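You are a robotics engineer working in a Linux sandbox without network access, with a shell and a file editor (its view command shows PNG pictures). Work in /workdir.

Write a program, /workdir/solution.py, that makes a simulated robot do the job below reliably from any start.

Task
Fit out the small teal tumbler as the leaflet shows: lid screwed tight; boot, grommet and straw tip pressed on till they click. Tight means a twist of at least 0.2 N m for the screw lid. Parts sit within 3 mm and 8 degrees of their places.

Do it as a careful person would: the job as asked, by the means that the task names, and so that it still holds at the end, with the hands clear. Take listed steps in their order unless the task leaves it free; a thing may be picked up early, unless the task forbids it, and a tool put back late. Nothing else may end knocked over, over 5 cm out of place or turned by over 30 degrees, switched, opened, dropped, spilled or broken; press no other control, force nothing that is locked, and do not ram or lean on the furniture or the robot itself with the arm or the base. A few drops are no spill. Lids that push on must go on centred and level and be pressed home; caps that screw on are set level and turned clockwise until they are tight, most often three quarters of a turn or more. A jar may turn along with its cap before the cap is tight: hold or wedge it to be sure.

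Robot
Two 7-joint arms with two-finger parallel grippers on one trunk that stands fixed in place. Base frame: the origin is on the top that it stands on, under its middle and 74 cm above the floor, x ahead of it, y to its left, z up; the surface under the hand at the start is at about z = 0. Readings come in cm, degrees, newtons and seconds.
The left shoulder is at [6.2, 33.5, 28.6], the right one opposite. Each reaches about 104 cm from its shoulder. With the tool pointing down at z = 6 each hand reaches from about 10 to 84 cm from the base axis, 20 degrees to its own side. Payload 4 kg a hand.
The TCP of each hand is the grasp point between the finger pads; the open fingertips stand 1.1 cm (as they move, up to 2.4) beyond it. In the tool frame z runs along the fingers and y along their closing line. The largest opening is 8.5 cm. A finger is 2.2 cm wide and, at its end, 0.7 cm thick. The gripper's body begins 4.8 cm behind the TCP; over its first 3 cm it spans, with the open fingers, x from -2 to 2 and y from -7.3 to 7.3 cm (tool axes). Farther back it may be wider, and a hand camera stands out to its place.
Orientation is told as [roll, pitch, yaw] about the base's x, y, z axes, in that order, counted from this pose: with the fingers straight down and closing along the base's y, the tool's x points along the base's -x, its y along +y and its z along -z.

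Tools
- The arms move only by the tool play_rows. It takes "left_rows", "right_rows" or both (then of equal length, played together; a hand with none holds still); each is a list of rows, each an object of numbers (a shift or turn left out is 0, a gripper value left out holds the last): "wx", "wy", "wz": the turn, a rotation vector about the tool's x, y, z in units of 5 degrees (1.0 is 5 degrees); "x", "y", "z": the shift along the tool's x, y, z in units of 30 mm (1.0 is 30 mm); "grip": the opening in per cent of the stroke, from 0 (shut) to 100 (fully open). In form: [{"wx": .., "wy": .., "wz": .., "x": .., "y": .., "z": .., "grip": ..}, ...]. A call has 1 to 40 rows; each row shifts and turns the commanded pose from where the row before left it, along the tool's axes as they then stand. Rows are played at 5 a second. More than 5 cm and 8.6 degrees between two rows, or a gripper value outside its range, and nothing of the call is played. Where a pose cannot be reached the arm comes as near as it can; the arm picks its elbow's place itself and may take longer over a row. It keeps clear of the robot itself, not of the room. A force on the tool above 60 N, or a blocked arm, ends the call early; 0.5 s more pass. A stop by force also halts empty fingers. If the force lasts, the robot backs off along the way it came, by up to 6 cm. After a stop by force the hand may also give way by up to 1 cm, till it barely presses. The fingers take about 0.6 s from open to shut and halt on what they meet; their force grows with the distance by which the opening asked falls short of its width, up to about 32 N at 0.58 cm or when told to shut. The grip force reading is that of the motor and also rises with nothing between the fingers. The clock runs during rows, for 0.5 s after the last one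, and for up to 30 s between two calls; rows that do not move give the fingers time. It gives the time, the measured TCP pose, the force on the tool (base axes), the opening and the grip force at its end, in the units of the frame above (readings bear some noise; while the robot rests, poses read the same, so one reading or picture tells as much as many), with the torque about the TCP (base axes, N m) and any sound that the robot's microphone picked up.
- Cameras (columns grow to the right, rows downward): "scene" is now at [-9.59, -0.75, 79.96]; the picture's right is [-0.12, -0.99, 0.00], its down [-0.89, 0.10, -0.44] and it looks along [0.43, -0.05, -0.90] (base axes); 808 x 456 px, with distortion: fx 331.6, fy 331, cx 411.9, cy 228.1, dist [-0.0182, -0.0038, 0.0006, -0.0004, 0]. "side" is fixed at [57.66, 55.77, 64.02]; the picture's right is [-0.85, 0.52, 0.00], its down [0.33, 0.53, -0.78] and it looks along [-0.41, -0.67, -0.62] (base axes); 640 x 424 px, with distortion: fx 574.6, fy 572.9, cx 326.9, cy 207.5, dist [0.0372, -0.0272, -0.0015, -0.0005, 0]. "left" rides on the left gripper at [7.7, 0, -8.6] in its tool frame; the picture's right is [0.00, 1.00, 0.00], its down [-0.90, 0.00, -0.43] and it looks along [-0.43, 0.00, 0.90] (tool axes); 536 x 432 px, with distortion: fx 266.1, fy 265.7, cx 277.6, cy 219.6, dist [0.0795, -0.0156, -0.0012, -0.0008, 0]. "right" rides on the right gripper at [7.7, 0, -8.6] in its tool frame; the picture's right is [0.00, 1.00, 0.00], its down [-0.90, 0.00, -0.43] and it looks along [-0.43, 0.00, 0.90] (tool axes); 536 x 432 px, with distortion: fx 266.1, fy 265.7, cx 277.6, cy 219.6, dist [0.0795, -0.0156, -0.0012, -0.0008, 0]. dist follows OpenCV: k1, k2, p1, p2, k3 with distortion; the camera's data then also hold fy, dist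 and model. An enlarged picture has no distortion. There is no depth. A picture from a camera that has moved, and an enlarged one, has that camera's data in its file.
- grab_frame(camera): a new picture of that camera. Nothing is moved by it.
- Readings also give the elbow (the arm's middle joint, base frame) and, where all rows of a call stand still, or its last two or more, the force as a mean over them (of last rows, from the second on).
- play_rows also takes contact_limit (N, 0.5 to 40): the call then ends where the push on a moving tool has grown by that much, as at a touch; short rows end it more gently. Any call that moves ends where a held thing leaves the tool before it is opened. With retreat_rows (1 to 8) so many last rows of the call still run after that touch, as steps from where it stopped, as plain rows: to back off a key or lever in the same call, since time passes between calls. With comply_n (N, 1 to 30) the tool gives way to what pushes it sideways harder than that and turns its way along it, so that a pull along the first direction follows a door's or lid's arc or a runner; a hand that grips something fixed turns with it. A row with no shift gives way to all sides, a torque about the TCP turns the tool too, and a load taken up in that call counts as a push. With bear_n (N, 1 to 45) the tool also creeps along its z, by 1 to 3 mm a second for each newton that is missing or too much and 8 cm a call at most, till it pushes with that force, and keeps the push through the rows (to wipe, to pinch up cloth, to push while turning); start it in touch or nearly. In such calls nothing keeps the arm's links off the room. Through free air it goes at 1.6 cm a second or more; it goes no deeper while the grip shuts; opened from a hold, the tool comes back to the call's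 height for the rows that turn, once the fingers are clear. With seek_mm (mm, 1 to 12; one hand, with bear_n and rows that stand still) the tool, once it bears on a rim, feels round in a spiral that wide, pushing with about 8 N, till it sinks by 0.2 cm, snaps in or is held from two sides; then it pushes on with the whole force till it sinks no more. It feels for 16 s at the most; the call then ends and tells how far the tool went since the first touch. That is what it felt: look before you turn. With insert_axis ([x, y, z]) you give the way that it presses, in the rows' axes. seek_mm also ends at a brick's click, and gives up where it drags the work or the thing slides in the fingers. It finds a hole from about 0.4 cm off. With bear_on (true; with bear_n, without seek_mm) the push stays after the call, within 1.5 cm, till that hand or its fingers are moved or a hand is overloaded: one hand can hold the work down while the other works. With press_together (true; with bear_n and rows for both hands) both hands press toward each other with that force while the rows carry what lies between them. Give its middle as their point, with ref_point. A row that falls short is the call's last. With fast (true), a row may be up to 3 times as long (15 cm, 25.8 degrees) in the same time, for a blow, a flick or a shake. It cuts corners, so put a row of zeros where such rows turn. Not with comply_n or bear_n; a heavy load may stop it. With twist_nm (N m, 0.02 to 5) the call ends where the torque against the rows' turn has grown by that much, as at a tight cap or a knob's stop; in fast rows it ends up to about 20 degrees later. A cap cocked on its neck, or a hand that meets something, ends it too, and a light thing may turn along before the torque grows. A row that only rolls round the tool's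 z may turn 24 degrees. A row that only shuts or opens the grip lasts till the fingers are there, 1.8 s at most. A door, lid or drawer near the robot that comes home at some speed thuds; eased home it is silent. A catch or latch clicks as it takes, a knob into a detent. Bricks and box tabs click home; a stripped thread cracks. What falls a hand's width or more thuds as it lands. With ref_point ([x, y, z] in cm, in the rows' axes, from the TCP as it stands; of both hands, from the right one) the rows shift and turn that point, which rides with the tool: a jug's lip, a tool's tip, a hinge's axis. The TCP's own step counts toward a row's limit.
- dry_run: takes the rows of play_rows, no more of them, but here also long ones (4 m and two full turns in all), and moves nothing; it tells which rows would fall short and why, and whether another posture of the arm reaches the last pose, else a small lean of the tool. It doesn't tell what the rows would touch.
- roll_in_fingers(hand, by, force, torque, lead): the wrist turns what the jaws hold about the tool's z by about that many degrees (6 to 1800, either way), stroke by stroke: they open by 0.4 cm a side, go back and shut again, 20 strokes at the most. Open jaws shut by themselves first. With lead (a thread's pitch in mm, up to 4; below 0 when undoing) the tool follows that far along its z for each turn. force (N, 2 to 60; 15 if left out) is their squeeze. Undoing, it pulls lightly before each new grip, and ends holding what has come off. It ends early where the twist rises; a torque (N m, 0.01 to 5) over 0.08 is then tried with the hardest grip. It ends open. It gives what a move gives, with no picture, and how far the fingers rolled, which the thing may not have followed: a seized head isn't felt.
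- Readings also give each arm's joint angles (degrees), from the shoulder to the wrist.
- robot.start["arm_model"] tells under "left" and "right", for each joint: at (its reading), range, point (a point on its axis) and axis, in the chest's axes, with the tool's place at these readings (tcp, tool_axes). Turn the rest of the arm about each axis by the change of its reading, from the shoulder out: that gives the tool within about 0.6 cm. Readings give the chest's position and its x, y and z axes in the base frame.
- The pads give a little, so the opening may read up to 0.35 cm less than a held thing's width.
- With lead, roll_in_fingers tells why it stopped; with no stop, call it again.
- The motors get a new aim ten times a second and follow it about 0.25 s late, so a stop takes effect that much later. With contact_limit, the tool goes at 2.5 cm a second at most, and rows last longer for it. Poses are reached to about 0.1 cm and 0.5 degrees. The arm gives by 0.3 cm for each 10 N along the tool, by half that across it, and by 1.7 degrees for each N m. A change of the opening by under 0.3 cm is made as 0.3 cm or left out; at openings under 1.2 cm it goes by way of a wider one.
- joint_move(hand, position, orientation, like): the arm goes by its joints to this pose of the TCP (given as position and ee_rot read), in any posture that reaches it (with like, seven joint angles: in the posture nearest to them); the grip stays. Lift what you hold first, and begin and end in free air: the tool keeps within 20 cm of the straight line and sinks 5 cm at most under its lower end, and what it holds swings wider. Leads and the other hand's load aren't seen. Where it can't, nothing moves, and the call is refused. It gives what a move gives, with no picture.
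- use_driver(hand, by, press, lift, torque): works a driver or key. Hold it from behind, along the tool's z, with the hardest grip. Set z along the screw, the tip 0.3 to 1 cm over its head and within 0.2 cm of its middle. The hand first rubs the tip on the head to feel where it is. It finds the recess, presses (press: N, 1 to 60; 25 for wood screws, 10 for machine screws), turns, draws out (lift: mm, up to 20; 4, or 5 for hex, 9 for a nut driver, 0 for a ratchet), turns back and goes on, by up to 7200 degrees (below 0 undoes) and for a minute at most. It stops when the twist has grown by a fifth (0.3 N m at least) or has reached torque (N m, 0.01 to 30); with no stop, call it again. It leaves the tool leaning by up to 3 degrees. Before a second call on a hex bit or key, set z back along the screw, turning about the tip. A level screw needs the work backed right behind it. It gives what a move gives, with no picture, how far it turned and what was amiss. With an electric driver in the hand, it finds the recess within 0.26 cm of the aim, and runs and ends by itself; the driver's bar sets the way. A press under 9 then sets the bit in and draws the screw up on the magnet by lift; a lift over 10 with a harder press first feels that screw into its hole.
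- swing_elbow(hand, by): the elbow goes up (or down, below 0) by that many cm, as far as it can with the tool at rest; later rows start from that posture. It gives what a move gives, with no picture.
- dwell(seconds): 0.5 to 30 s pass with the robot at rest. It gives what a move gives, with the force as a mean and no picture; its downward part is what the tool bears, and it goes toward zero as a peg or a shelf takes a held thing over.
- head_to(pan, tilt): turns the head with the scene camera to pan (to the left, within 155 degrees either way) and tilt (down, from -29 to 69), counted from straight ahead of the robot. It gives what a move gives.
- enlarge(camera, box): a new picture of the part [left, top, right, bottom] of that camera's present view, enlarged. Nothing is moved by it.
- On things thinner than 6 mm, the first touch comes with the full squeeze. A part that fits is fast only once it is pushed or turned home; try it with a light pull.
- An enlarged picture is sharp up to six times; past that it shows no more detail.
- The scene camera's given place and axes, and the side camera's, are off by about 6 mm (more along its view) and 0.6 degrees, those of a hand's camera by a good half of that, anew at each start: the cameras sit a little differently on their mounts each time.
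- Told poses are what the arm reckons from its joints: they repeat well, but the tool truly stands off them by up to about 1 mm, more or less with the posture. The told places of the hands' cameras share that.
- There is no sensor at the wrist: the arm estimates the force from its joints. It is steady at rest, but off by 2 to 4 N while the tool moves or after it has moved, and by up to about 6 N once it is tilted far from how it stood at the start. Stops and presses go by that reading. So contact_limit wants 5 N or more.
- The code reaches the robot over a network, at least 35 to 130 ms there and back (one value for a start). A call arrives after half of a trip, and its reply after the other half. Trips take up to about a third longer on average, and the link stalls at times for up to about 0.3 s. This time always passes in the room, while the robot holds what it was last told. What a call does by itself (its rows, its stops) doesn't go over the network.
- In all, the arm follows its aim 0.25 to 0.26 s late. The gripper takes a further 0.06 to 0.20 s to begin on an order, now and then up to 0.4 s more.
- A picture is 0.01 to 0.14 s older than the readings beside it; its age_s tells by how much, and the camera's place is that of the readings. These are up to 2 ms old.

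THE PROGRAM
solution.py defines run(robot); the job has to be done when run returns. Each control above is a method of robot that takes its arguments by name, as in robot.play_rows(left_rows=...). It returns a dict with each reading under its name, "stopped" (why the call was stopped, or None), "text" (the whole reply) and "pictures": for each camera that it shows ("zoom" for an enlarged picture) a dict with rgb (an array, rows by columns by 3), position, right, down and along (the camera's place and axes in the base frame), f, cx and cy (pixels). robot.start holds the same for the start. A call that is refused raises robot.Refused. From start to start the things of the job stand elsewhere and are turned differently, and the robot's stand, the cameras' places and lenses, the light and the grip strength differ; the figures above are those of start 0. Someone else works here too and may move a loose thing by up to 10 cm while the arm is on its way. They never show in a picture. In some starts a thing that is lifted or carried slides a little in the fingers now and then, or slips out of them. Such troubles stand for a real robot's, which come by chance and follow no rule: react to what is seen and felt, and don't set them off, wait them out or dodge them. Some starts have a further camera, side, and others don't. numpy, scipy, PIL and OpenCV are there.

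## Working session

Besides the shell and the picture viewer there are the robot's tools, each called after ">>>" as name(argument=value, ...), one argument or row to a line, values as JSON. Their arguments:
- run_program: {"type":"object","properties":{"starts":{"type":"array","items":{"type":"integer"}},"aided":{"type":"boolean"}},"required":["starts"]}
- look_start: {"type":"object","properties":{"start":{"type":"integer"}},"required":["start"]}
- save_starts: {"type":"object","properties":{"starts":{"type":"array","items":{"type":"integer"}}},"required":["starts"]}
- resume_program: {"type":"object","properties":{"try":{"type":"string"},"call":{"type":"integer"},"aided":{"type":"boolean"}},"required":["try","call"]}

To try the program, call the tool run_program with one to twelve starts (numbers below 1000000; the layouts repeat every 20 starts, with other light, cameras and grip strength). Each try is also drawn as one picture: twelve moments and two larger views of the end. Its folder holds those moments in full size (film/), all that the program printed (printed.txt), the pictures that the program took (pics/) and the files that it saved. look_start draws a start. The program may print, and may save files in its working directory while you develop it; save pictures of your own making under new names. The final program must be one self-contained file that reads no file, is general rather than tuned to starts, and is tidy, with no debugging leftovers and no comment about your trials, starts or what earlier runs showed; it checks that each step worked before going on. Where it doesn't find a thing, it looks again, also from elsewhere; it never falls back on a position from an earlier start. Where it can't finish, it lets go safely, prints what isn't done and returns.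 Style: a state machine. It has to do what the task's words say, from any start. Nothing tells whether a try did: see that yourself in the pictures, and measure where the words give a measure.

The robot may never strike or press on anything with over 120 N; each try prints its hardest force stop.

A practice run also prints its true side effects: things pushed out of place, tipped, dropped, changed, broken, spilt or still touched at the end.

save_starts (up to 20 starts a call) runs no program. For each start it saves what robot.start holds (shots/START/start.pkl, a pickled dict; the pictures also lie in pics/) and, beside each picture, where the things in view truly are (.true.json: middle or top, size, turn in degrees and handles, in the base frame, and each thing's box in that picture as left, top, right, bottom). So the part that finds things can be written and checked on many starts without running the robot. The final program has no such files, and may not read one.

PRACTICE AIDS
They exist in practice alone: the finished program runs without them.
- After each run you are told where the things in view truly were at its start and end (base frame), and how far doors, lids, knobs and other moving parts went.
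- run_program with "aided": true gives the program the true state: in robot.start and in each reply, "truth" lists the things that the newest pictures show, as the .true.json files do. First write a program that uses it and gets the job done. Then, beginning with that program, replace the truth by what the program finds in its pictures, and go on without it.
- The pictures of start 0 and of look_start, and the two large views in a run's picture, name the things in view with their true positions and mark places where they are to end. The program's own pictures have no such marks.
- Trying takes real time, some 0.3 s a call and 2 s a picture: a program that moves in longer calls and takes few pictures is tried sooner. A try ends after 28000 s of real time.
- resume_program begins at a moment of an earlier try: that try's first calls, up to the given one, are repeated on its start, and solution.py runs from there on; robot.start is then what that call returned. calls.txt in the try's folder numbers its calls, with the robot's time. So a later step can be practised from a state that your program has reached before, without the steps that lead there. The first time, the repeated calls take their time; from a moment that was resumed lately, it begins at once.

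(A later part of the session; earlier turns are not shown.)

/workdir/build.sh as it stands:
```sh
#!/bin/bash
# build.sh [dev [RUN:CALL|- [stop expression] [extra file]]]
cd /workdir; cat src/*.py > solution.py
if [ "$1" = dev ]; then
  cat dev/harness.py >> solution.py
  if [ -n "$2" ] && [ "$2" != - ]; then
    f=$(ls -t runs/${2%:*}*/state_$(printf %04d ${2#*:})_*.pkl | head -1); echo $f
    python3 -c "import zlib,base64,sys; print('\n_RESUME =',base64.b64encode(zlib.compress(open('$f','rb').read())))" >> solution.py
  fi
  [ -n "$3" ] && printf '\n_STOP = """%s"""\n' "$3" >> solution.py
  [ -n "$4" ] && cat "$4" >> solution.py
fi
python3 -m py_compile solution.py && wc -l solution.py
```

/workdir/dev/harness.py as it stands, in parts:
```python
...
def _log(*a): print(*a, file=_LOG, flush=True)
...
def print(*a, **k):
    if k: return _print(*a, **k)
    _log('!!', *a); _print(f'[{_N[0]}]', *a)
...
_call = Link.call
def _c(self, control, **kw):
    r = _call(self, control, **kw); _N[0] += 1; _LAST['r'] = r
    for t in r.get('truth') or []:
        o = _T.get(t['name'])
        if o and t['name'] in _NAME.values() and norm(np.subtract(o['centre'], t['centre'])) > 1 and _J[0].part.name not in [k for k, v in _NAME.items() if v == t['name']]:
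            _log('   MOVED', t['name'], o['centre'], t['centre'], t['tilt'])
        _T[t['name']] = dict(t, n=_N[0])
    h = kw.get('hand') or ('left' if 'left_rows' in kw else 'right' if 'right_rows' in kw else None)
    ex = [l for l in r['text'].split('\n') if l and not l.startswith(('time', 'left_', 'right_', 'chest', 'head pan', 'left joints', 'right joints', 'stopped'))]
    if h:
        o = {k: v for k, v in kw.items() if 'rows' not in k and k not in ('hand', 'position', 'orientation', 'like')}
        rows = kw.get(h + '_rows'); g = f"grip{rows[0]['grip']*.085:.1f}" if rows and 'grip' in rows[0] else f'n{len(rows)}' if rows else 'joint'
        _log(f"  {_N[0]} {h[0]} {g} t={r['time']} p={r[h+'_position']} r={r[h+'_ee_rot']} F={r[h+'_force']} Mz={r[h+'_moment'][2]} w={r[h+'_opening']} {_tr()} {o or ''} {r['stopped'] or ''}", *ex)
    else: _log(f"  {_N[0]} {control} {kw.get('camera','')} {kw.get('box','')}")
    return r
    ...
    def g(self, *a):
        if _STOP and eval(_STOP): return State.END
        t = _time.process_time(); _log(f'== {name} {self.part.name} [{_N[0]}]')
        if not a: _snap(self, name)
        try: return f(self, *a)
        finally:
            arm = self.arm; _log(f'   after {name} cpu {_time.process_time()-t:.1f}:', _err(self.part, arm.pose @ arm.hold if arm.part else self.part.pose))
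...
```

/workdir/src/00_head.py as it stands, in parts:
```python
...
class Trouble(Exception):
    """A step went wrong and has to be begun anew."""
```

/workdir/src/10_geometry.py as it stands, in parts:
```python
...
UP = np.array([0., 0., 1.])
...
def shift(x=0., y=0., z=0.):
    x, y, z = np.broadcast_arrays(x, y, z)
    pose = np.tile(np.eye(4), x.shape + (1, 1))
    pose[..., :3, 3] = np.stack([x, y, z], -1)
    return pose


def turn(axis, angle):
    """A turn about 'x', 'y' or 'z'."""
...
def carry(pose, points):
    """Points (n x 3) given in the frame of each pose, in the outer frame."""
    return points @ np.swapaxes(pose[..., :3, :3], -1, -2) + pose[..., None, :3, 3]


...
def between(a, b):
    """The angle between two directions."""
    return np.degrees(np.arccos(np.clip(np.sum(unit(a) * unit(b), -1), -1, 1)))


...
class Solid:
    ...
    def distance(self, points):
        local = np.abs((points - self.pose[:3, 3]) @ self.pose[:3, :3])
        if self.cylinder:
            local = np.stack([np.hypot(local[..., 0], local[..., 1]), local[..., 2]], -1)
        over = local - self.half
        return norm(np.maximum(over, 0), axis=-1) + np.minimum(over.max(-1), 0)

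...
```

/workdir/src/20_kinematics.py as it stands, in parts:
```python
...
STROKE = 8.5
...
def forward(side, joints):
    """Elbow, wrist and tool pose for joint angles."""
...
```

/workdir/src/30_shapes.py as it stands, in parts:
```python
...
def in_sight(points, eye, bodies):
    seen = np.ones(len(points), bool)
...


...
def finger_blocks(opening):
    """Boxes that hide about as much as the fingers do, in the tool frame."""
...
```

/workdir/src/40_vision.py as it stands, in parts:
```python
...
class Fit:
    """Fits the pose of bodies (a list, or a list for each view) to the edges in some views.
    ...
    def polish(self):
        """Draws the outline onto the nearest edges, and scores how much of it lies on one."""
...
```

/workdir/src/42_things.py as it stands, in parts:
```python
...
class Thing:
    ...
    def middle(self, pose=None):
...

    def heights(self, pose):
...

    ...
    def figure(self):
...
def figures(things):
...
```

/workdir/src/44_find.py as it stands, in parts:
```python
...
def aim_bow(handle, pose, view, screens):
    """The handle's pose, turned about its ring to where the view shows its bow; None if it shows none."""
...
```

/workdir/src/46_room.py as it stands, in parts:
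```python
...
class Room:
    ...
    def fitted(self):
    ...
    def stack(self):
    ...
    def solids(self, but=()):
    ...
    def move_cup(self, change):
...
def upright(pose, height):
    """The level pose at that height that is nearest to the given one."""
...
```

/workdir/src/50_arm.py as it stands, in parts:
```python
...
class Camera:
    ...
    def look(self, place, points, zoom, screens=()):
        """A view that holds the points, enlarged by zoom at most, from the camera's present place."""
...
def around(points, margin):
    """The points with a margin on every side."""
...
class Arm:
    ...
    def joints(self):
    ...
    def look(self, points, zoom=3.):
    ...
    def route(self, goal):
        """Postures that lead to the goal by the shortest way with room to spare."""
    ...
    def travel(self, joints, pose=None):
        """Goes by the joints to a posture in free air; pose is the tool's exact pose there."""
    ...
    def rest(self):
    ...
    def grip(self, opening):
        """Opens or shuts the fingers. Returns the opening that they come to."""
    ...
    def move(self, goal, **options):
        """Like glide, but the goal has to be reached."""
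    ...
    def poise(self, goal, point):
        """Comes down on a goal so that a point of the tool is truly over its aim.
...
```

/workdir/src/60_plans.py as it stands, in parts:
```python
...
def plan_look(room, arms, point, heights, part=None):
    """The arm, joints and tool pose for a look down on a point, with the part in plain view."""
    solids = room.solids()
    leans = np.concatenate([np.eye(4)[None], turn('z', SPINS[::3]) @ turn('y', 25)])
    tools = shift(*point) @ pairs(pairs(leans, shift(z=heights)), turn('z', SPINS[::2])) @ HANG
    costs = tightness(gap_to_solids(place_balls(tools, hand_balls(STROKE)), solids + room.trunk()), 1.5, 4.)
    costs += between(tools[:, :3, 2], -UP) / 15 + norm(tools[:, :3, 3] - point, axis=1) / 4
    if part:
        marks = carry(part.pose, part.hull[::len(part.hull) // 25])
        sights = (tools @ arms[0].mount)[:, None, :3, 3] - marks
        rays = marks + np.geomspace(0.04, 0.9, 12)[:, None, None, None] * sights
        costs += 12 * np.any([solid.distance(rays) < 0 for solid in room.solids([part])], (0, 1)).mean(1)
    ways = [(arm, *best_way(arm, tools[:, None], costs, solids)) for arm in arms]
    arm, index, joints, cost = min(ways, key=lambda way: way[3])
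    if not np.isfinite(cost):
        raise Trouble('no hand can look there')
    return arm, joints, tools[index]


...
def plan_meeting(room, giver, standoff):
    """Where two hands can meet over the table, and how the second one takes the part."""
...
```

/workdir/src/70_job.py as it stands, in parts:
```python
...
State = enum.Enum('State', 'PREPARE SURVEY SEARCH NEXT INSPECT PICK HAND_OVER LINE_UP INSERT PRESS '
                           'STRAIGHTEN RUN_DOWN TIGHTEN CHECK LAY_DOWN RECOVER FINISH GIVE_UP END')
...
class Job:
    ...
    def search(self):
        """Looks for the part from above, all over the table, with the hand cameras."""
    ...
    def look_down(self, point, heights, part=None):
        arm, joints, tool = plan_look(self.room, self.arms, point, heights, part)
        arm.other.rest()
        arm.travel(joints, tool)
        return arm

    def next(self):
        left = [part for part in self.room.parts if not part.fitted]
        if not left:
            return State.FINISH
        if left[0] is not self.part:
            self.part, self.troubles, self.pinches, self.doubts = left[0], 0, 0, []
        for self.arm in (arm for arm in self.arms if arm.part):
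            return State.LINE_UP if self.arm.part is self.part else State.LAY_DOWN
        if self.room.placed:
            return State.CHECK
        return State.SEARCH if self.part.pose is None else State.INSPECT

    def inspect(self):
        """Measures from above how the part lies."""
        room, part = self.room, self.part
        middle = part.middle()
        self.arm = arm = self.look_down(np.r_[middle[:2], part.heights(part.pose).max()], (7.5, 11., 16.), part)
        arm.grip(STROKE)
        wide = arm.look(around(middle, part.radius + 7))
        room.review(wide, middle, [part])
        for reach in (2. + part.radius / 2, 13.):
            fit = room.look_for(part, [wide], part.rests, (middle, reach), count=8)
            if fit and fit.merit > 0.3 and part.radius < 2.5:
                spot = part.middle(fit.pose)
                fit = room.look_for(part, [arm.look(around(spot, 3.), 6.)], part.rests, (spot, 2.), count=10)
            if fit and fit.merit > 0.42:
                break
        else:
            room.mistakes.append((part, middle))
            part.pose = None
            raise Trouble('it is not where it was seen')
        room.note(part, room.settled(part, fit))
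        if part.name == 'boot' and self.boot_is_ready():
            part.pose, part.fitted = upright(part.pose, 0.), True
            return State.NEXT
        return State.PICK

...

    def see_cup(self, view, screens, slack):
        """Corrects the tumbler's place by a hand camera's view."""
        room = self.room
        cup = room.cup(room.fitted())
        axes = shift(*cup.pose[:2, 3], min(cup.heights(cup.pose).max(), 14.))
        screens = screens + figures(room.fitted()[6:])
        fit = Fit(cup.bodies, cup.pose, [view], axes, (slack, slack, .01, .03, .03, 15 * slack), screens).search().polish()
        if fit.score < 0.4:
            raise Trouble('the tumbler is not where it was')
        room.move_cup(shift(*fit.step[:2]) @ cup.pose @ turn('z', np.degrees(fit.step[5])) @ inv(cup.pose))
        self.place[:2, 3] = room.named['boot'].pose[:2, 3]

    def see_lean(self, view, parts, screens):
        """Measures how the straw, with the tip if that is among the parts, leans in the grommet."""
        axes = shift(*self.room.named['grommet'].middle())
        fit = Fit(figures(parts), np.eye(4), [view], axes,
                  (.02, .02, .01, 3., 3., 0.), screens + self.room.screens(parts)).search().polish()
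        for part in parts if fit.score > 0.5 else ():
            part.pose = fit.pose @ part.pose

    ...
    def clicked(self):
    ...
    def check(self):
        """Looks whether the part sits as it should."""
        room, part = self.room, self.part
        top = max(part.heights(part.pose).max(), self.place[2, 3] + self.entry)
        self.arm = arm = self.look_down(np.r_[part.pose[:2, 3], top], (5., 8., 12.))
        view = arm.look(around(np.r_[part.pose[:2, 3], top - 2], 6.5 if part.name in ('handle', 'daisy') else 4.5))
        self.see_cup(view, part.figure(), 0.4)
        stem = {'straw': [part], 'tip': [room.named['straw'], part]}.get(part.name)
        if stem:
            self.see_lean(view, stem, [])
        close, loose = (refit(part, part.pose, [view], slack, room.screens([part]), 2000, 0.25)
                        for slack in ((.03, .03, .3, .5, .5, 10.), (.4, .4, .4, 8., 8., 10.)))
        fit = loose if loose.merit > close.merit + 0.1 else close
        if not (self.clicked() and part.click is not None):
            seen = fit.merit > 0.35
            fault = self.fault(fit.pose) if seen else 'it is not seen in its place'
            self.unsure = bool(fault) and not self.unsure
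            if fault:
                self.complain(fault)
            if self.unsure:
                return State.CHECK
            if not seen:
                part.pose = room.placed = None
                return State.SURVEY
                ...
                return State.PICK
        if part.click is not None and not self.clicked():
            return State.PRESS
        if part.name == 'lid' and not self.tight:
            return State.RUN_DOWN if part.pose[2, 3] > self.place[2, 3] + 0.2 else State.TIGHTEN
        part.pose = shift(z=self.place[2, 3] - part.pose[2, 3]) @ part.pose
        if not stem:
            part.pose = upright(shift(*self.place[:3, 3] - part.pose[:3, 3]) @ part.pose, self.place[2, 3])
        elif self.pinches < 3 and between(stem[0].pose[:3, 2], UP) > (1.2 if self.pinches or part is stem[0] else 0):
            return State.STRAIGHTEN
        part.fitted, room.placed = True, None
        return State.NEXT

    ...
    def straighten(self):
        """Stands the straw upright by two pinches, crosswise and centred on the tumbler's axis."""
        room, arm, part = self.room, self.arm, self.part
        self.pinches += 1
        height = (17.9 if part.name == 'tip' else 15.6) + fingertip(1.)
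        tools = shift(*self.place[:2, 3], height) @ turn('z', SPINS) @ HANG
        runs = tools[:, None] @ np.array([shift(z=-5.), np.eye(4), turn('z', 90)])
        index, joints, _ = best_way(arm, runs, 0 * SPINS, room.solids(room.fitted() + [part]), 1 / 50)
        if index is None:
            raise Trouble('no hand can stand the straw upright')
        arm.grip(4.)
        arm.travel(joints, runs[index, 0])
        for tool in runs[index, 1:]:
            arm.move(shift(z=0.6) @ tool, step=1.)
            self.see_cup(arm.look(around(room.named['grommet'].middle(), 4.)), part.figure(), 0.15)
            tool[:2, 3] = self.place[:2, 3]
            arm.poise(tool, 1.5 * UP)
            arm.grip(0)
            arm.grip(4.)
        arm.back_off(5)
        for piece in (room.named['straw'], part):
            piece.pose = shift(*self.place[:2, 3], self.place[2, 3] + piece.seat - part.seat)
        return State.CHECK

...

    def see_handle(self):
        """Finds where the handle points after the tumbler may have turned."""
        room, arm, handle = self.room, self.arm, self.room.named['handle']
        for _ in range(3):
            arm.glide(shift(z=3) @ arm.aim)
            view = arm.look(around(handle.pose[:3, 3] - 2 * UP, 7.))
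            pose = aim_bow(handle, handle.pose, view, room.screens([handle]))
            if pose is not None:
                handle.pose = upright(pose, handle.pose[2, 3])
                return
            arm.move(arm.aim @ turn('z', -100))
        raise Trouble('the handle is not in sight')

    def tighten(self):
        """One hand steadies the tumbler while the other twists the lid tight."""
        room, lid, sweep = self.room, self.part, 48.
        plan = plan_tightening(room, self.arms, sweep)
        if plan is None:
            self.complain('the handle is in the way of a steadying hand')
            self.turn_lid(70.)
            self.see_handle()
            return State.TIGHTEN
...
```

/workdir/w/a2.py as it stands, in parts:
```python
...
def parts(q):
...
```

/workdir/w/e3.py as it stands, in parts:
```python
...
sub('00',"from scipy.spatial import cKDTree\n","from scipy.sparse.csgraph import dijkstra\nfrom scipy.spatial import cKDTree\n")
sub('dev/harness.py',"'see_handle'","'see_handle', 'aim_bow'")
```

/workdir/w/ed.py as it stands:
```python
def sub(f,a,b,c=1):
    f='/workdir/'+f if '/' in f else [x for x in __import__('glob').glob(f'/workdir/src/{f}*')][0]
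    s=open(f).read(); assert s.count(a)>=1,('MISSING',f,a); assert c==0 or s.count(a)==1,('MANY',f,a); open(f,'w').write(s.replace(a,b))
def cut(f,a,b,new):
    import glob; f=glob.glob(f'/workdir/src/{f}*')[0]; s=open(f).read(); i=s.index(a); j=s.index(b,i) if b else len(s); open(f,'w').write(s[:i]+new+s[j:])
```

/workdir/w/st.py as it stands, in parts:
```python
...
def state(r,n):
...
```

```bash
cd /workdir; w/lg.sh 023_start115 55 100 vj | cut -c1-190 | head -50; echo; w/lg.sh 023_start115 286 366 | cut -c1-190 | head -80
```

```text
  55 l grip8.5 t=89.1 p=[34.87,19.78,15.08] r=[0.1,0.2,-0.2] F=[0.9,-1.0,0.3] w=8.51 T[36.1,19.7,4.6]/90
  56 enlarge left [37,0,513,383]
     look_for 0.72 tumbler at [36.2 19.48 4.54] err [0.1 -0.22 -0.06] tilt 90.0/90
     fit settled:tumbler score 0.72 shown 1.00 step [0.03 0.01 -0.] [0. -0. 0.05]
   after inspect cpu 1.7: tumbler at [36.15 19.48 4.7] err [0.05 -0.22 0.1] tilt 90.0/90
== pick tumbler [56]
  57 l grip7.3 t=92.2 p=[34.87,19.78,15.07] r=[0.1,0.2,-0.2] F=[1.0,-1.1,0.2] w=7.31 T[36.1,19.7,4.6]/90
  58 l joint t=94.4 p=[35.82,19.49,10.67] r=[0.2,0.1,3.7] F=[-0.7,0.2,0.3] w=7.31 T[36.1,19.7,4.6]/90
  59 enlarge left [120,105,430,356]
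     fit pick:tumbler score 0.60 shown 1.00 step [0.03 0. -0.] [0. -0. -0.04]
  60 l n2 t=95.7 p=[35.81,19.49,10.67] r=[0.2,0.1,3.7] F=[-0.7,0.2,0.4] w=7.31 T[36.1,19.7,4.6]/90
  61 l n11 t=98.5 p=[35.84,19.43,5.62] r=[0.2,0.1,3.7] F=[0.8,-0.3,0.3] w=7.31 T[36.1,19.7,4.6]/90 {c 7}
  62 l grip0.0 t=100.2 p=[35.84,19.44,5.62] r=[0.2,0.2,3.7] F=[0.5,0.4,0.6] w=5.68 T[36.2,19.5,4.6]/90
  63 l n10 t=102.9 p=[35.85,19.48,9.6] r=[0.2,0.1,3.7] F=[-0.6,-1.6,-1.2] w=5.68 T[36.2,19.5,8.6]/90 {c 15}
   after pick cpu 0.7: tumbler at [36.2 19.54 8.67] err [-0. 0.04 0.07] tilt 90.0/90
== hand_over tumbler [63]
  64 enlarge left [83,116,474,431]
     fit <genexpr> score 0.66 shown 0.91 step [0.03 -0.25 0.02] [-0.2 0.3 0.41]
     fit <genexpr> score 0.68 shown 0.91 step [0.02 -0.24 0.05] [-2.03 0.28 0.39]
  65 l joint t=108.6 p=[35.85,19.43,21.63] r=[0.1,0.1,3.6] F=[0.4,-1.3,-0.9] w=5.68 T[36.2,19.4,20.7]/90
  66 l joint t=111.6 p=[26.61,15.38,18.83] r=[17.5,26.3,63.1] F=[2.5,0.2,-1.8] w=5.68 T[26.3,15.4,17.9]/116
  67 l joint t=114.5 p=[22.55,9.15,21.51] r=[59.4,8.2,123.1] F=[1.6,1.6,-1.0] w=5.68 T[21.7,8.9,21.0]/98
  68 l joint t=117.2 p=[25.88,3.34,24.37] r=[80.8,-42.3,149.3] F=[-0.4,1.0,-1.0] w=5.68 T[25.1,2.7,24.5]/48
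   after hand_over cpu 3.7: tumbler at [25. 2.82 24.31] err [-0.1 0.12 -0.19] tilt 48.1/48
!! tumbler: joint_move was refused: it found no way there; nothing moved
== recover tumbler [68]
  69 r grip8.5 t=118.2 p=[34.02,-45.0,46.98] r=[0.0,-0.1,180.0] F=[-1.6,1.3,1.3] w=8.51 T[25.1,2.7,24.5]/48
== survey tumbler [69]
  70 l joint t=120.9 p=[35.65,23.48,34.78] r=[50.3,-7.2,160.5] F=[1.0,-0.3,-1.6] w=5.68 T[35.0,22.9,34.2]/83
  71 l joint t=123.6 p=[33.98,45.0,47.02] r=[-0.2,0.0,180.0] F=[0.2,0.0,-1.0] w=5.68 T[33.6,45.0,46.1]/90
  72 head_to
  73 grab_frame scene
  74 enlarge scene [150,0,673,296]
  75 enlarge scene [226,169,446,294]
  76 enlarge scene [377,170,597,294]
     fit look_for:handle score 0.86 shown 0.94 step [-0.02 0. 0.01] [0.43 0.04 0.44]
     look_for 0.75 handle at [26.53 14.07 6.09] err [-0.17 -0.13 0.19] tilt 1.0/0
     look_for 0.86 seal at [25.9 24.03 2.94] err [0.1 -0.07 0.04] tilt 0.0/0
     look_for 0.81 lid at [35.31 -12.18 2.66] err [-0.89 -0.28 -0.14] tilt 0.0/0
     look_for 0.63 grommet at [22.03 -5.7 0.77] err [-0.87 0. -0.03] tilt 0.0/180
     look_for 0.74 straw at [32.79 -23.71 8.97] err [-1.01 -0.21 -0.13] tilt 0.2/0
     look_for 0.74 daisy at [22.57 -18.4 2.34] err [-0.63 -0.2 -0.86] tilt 3.6/0
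     look_for 0.84 tip at [21.68 -23.55 3.92] err [-1.12 0.15 0.02] tilt 5.2/0
     fit settled:seal score 0.86 shown 1.00 step [0. -0. 0.] [0. -0. 0.]
     fit settled:seal score 0.88 shown 1.00 step [-0. -0. 0.] [0. -0. 0.]
     fit settled:tip score 0.86 shown 1.00 step [0.08 -0.08 0.] [0. -0. 0.]
     fit settled:tip score 0.86 shown 1.00 step [0.07 -0.08 0.] [0. -0. 0.]
     fit settled:lid score 0.85 shown 1.00 step [0.03 0. -0.] [0. 0. 0.]
     fit settled:handle score 0.50 shown 1.00 step [-0.18 0.11 -0.] [-0. 0. 0.23]
     fit settled:daisy score 0.76 shown 1.00 step [-0. 0. -0.] [-0. -0. -0.01]

  286 look left
     fit see_cup score 0.81 shown 0.41 step [0.04 -0.23 -0.] [-0.02 -0. -6.45]
     fit <genexpr>:lid score 0.77 shown 1.00 step [-0.02 0.06 0.01] [0.12 0.19 0.02]
     fit <genexpr>:lid score 0.76 shown 1.00 step [-0.04 0.06 0.03] [0.3 0.38 0.]
   after check cpu 0.5: lid at [31.9 3.18 12.85] err [0.1 -0.22 0.05] tilt 0.0/0
== inspect grommet [286]
  290 look left
     look_for 0.57 grommet at [22.98 -5.93 0.76] err [0.08 -0.23 -0.04] tilt 180.0/180
  291 look left
     look_for 0.64 grommet at [23. -5.91 0.72] err [0.1 -0.21 -0.08] tilt 179.6/180
     fit settled:grommet score 0.68 shown 1.00 step [0. 0. -0.] [0. -0. 0.]
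   after inspect cpu 3.6: grommet at [22.98 -5.91 0.76] err [0.08 -0.21 -0.04] tilt 180.0/180
== pick grommet [291]
  294 look left
     fit pick:grommet score 0.04 shown 1.00 step [-0.01 -0.26 -0.] [0. -0. 0.]
   after pick cpu 1.3: grommet at [22.98 -5.91 0.76] err [-1.62 -6.91 -0.04] tilt 180.0/180
!! grommet: it has moved
== recover grommet [294]
== survey grommet [296]
  304 look scene
  305 look scene
  306 look scene
     look_for 0.60 grommet at [24.18 0.94 0.78] err [-0.42 -0.06 -0.02] tilt 0.0/180
     look_for 0.73 straw at [32.54 -23.59 9.] err [-1.26 -0.09 -0.1] tilt 3.3/0
     look_for 0.72 daisy at [22.32 -18.34 3.17] err [-0.88 -0.14 -0.03] tilt 0.0/0
     look_for 0.83 tip at [21.89 -23.82 3.91] err [-0.91 -0.12 0.01] tilt 2.2/0
     fit settled:tip score 0.83 shown 1.00 step [-0.02 0. -0.] [0. -0. -0.]
     fit settled:tip score 0.84 shown 1.00 step [-0.03 0.01 -0.] [0. -0. -0.]
     fit settled:straw score 0.61 shown 0.90 step [0.29 -0.17 0.] [0. -0. 0.]
     fit settled:daisy score 0.73 shown 1.00 step [0. -0. 0.] [-0. -0. -0.07]
     fit settled:daisy score 0.74 shown 1.00 step [0. -0. 0.] [-0. -0. -0.1]
     fit settled:grommet score 0.61 shown 1.00 step [0. 0. -0.] [0. 0. -0.]
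== inspect grommet [306]
  313 look left
     look_for 0.71 grommet at [24.73 0.79 0.74] err [0.13 -0.21 -0.06] tilt 179.2/180
  314 look left
     look_for 0.67 grommet at [24.72 0.8 0.75] err [0.12 -0.2 -0.05] tilt 179.6/180
     fit settled:grommet score 0.72 shown 1.00 step [0. 0. -0.] [0. -0. -0.]
   after inspect cpu 3.7: grommet at [24.72 0.8 0.76] err [0.12 -0.2 -0.04] tilt 180.0/180
== pick grommet [314]
  318 look left
     fit pick:grommet score 0.73 shown 1.00 step [0.03 0.1 0.] [0. -0. 0.]
  321 l grip0.0 t=536.8 p=[24.58,0.32,3.4] r=[-0.3,-14.8,75.1] F=[-2.2,-0.5,1.5] w=0.92 T[24.7,1.1,0.8]/177 T[31.8,3.4,6.8]/0
   after pick cpu 1.0: grommet at [23.76 -0.13 4.79] err [0.06 -0.23 0.09] tilt 179.5/177
== hand_over grommet [322]
  323 look left
     fit <genexpr> score 0.62 shown 0.58 step [-0.06 -0.13 0.] [0.24 -1.44 0.34]
     fit <genexpr> score 0.73 shown 0.59 step [-0.12 -0.12 0.11] [2.51 -4.36 -0.31]
  331 look right
     fit <genexpr> score 0.83 shown 0.93 step [0.11 0.13 -0.36] [0.19 0.73 -0.19]
     fit <genexpr> score 0.83 shown 0.92 step [0.14 0.14 -0.42] [0.68 1.14 -0.89]
  334 r grip0.0 t=565.3 p=[39.17,-0.41,26.4] r=[-82.4,-49.2,174.8] F=[0.3,-2.6,3.2] w=1.32 T[39.2,1.7,25.9]/73 T[31.8,3.4,6.8]/0
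   after hand_over cpu 3.4: grommet at [39.23 2.01 26.08] err [-0.07 0.21 0.08] tilt 73.9/73
== line_up grommet [336]
  345 look right
     fit <genexpr> score 0.58 shown 0.92 step [-0. -0.05 -0.] [0.23 0.53 1.63]
     fit <genexpr> score 0.63 shown 0.91 step [0.1 -0.05 -0.12] [1.02 2.01 3.]
     fit see_cup score 0.58 shown 0.47 step [0.35 0.24 -0.] [0. -0. 0.52]
     held grommet at [31.42 3.33 19.07] err [-0.28 0.03 -0.23] tilt 0.5/1 | top lid at [31.8 3.56 12.85] err [-0. 0.16 0.05] tilt 0.0/0
  347 look right
     fit <genexpr> score 0.61 shown 0.91 step [-0. -0.04 -0.] [0.08 -0.42 -0.49]
     fit <genexpr> score 0.74 shown 0.91 step [0.17 -0.02 -0.23] [0.28 1.04 2.95]
     fit see_cup score 0.61 shown 0.43 step [-0.05 -0.02 -0.01] [0.01 -0. 0.3]
     held grommet at [31.91 3.74 15.96] err [-0.09 0.14 -0.04] tilt 1.2/0 | top lid at [31.75 3.53 12.85] err [-0.05 0.13 0.05] tilt 0.0/0
   after line_up cpu 0.5: grommet at [31.91 3.74 15.96] err [-0.09 0.14 -0.04] tilt 1.2/0
== insert grommet [347]
  351 r n9 t=594.8 p=[32.04,3.8,16.39] r=[-0.6,-16.7,-130.0] F=[-1.2,2.6,2.4] w=2.16 T[31.9,3.5,14.3]/1 T[31.9,3.4,6.8]/0 {c 6.0} STOP8
  352 r n5 t=596.1 p=[32.01,3.78,16.38] r=[-0.4,-16.4,-130.1] F=[-0.6,2.6,2.1] w=2.16 T[31.9,3.5,14.3]/1 T[31.8,3.4,6.8]/0 {c 6.0} STOP4
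   after insert cpu 0.0: grommet at [31.75 3.53 14.46] err [-0.05 0.03 0.37] tilt 0.0/0
== check grommet [364]
  366 look right
     fit see_cup score 0.70 shown 0.89 step [0.1 0.11 0.] [0.01 -0.03 -0.48]
     fit <genexpr>:grommet score 0.85 shown 1.00 step [-0.01 -0.02 -0.35] [0.04 -0.08 -0.02]
     fit <genexpr>:grommet score 0.85 shown 1.00 step [-0.03 -0.04 -0.4] [-0.03 -0.16 -0.]
   after check cpu 0.4: grommet at [31.84 3.62 14.12] err [0.04 0.12 0.02] tilt 0.1/0
== press grommet [366]
```

```bash
cd /workdir; sed -n 64,71p runs/023_start115/calls.txt | cut -c1-330; grep -n -i refus runs/0[12]*/calls.txt runs/0[12]*/printed.txt | cut -c1-300; cat > w/t12.py <<'P'
exec(open('w/st.py').read())
job=state('023_start115',63); g=job.arm
plan=plan_meeting(job.room,g,5.)
print(g.joints); 
for q in g.route(plan.joints[g]): print(q,forward('left',q)[2][:3,3])
print(plan.joints[g.other],plan.poses[g.other][:3,3])
P
python3 w/t12.py
```

```text
64 103.0 s enlarge
65 108.6 s joint_move
66 111.6 s joint_move
67 114.5 s joint_move
68 117.2 s joint_move
69 118.2 s play_rows
70 120.9 s joint_move
71 123.6 s joint_move
runs/022_start115/printed.txt:13:[521] grommet: joint_move was refused: it found no way there; nothing moved
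runs/023_start115/printed.txt:1:[68] tumbler: joint_move was refused: it found no way there; nothing moved
[ -1.3  27.4 -33.9 124.6  26.5  35.3 124.7]
[-14.79  32.91 -26.84  98.22 -15.88  81.9   36.13] [34.67 18.29 22.35]
[ -8.13  59.65 -16.92 120.07 -75.61  81.8  -13.69] [34.63  0.37 22.73]
[ 29.63  28.49 -26.16  65.52   6.08  97.04  21.09] [36.49  0.13 34.59]
```

```bash
cd /workdir; cat > w/e1.py <<'P'
exec(open('w/ed.py').read())
cut('70','    def see_cup(self','    def see_lean','''    def see_cup(self, view, screens, slack):
        """Corrects the tumbler's place by a hand camera's view of its round parts."""
        room = self.room
        round_parts = [part for part in room.fitted()[:6] if part.period is None]
        cup = room.cup(round_parts)
        axes = shift(*cup.pose[:2, 3], min(cup.heights(cup.pose).max(), 14.))
        screens = screens + figures(part for part in room.fitted() if part not in round_parts)
        fit = Fit(cup.bodies, cup.pose, [view], axes, (slack, slack, .01, .03, .03, 0.), screens).search().polish()
        if fit.score < 0.45:
            raise Trouble('the tumbler is not where it was')
        room.move_cup(shift(*fit.step[:2]))
        self.place[:2, 3] = room.named['boot'].pose[:2, 3]

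''')
cut('70','    def see_handle(self','    def tighten','''    def see_handle(self):
        """Finds where the handle points, as it may have turned."""
        room, handle = self.room, self.room.named['handle']
        top = max(part.heights(part.pose).max() for part in room.stack())
        for _ in range(3):
            arm = self.look_down(np.r_[handle.pose[:2, 3], top], (5., 8., 12.), handle)
            view = arm.look(around(handle.pose[:3, 3] - 2 * UP, 7.5))
            pose = aim_bow(handle, handle.pose, view, room.screens([handle]))
            if pose is not None:
                handle.pose = upright(pose, handle.pose[2, 3])
                return
            handle.pose = handle.pose @ turn('z', 120)
        raise Trouble('the handle is not in sight')

''')
sub('70','''        self.see_cup(view, part.figure(), 0.4)
        stem =''','''        self.see_cup(view, part.figure(), 0.4)
        stem =''')
sub('70','''        fit = loose if loose.merit > close.merit + 0.1 else close
        if not (self.clicked()''','''        fit = loose if loose.merit > close.merit + 0.1 else close
        if part.name in ('straw', 'daisy'):
            self.see_handle()
        if not (self.clicked()''')
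sub('70',"around(np.r_[part.pose[:2, 3], top - 2], 6.5 if part.name in ('handle', 'daisy') else 4.5))","around(np.r_[part.pose[:2, 3], top - 2], 7. if part.name == 'handle' else 4.5))")
sub('70',"self.look_down(np.r_[part.pose[:2, 3], top], (5., 8., 12.))\n        view = arm.look(around(np.r_[part","self.look_down(np.r_[part.pose[:2, 3], top], (5., 8., 12.), part)\n        view = arm.look(around(np.r_[part")
sub('70','''        for tool in runs[index, 1:]:
            arm.move(shift(z=0.6) @ tool, step=1.)
            self.see_cup(arm.look(around(room.named['grommet'].middle(), 4.)), part.figure(), 0.15)
            tool[:2, 3] = self.place[:2, 3]
            arm.poise(tool, 1.5 * UP)
            arm.grip(0)
            arm.grip(4.)
''','''        seen = []
        for tool in runs[index, 1:]:
            arm.move(shift(z=0.6) @ tool, step=1.)
            self.see_cup(arm.look(around(room.named['grommet'].middle(), 4.)), part.figure(), 0.15)
            seen.append(complex(*self.place[:2, 3]))
        axis = (seen[1] + 1j * seen[0]) / (1 + 1j)      # the camera's error has turned with the hand
        for tool in runs[index, :0:-1]:
            tool[:2, 3] = axis.real, axis.imag
            arm.poise(tool, 1.5 * UP)
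            arm.grip(0)
            arm.grip(4.)
''')
sub('70',"elif self.pinches < 3 and between(stem[0].pose[:3, 2], UP) > (1.2 if self.pinches or part is stem[0] else 0):","elif self.pinches < 3 and between(stem[0].pose[:3, 2], UP) > (2.2 if self.pinches or part is stem[0] else 0):")
sub('70','''        for self.arm in (arm for arm in self.arms if arm.part):
            return State.LINE_UP if self.arm.part is self.part else State.LAY_DOWN
''','''        laden = [arm for arm in self.arms if arm.part]
        if laden:
            self.arm = laden[0]
            return State.LINE_UP if self.arm.part is self.part else State.LAY_DOWN
''')
sub('60','''        sights = (tools @ arms[0].mount)[:, None, :3, 3] - marks
        rays = marks + np.geomspace(0.04, 0.9, 12)[:, None, None, None] * sights
        costs += 12 * np.any([solid.distance(rays) < 0 for solid in room.solids([part])], (0, 1)).mean(1)
''','''        sights = (tools @ arms[0].mount)[:, None, :3, 3] - marks
        rays = marks + np.geomspace(0.04, 0.9, 12)[:, None, None, None] * sights
        hidden = np.any([solid.distance(rays) < 0 for solid in room.solids([part])], (0, 1))
        plain = in_sight(carry(inv(tools), marks).reshape(-1, 3), arms[0].mount[:3, 3], finger_blocks(STROKE))
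        costs += 12 * (hidden | ~plain.reshape(hidden.shape)).mean(1)
''')
sub('70','''        arm.other.rest()
        arm.travel(joints, tool)
        return arm
''','''        arm.other.rest()
        arm.travel(joints, tool)
        arm.grip(STROKE)
        return arm
''')
sub('70','''        arm.grip(STROKE)
        wide =''','''        wide =''')
sub('dev/harness.py','''    r = _call(self, control, **kw); _N[0] += 1; _LAST['r'] = r
''','''    try: r = _call(self, control, **kw)
    except Trouble: _log('   REFUSED', control, {k: np.round(v, 1).tolist() if k in ('position', 'orientation', 'like') else v for k, v in kw.items()}, [a.joints for a in _J[0].arms]); raise
    _N[0] += 1; _LAST['r'] = r
''')
P
python3 w/e1.py; grep -n "def cup" -A8 src/46_room.py
```

```text
111:    def cup(self, parts):
112-        """The parts up to the grommet as one thing."""
113-        parts = parts[1:2] + parts[:1] + parts[2:6]
114-        pose = shift(*self.named['boot'].pose[:3, 3])
115-        cup = Thing('tumbler', parts[0].colour, moved(figures(parts), inv(pose)), [],
116-                    period=360 if self.named['handle'] in parts else None)
117-        cup.pose = pose
118-        return cup
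119-
```

```bash
cd /workdir; ./build.sh dev
```

```text
2353 solution.py
```

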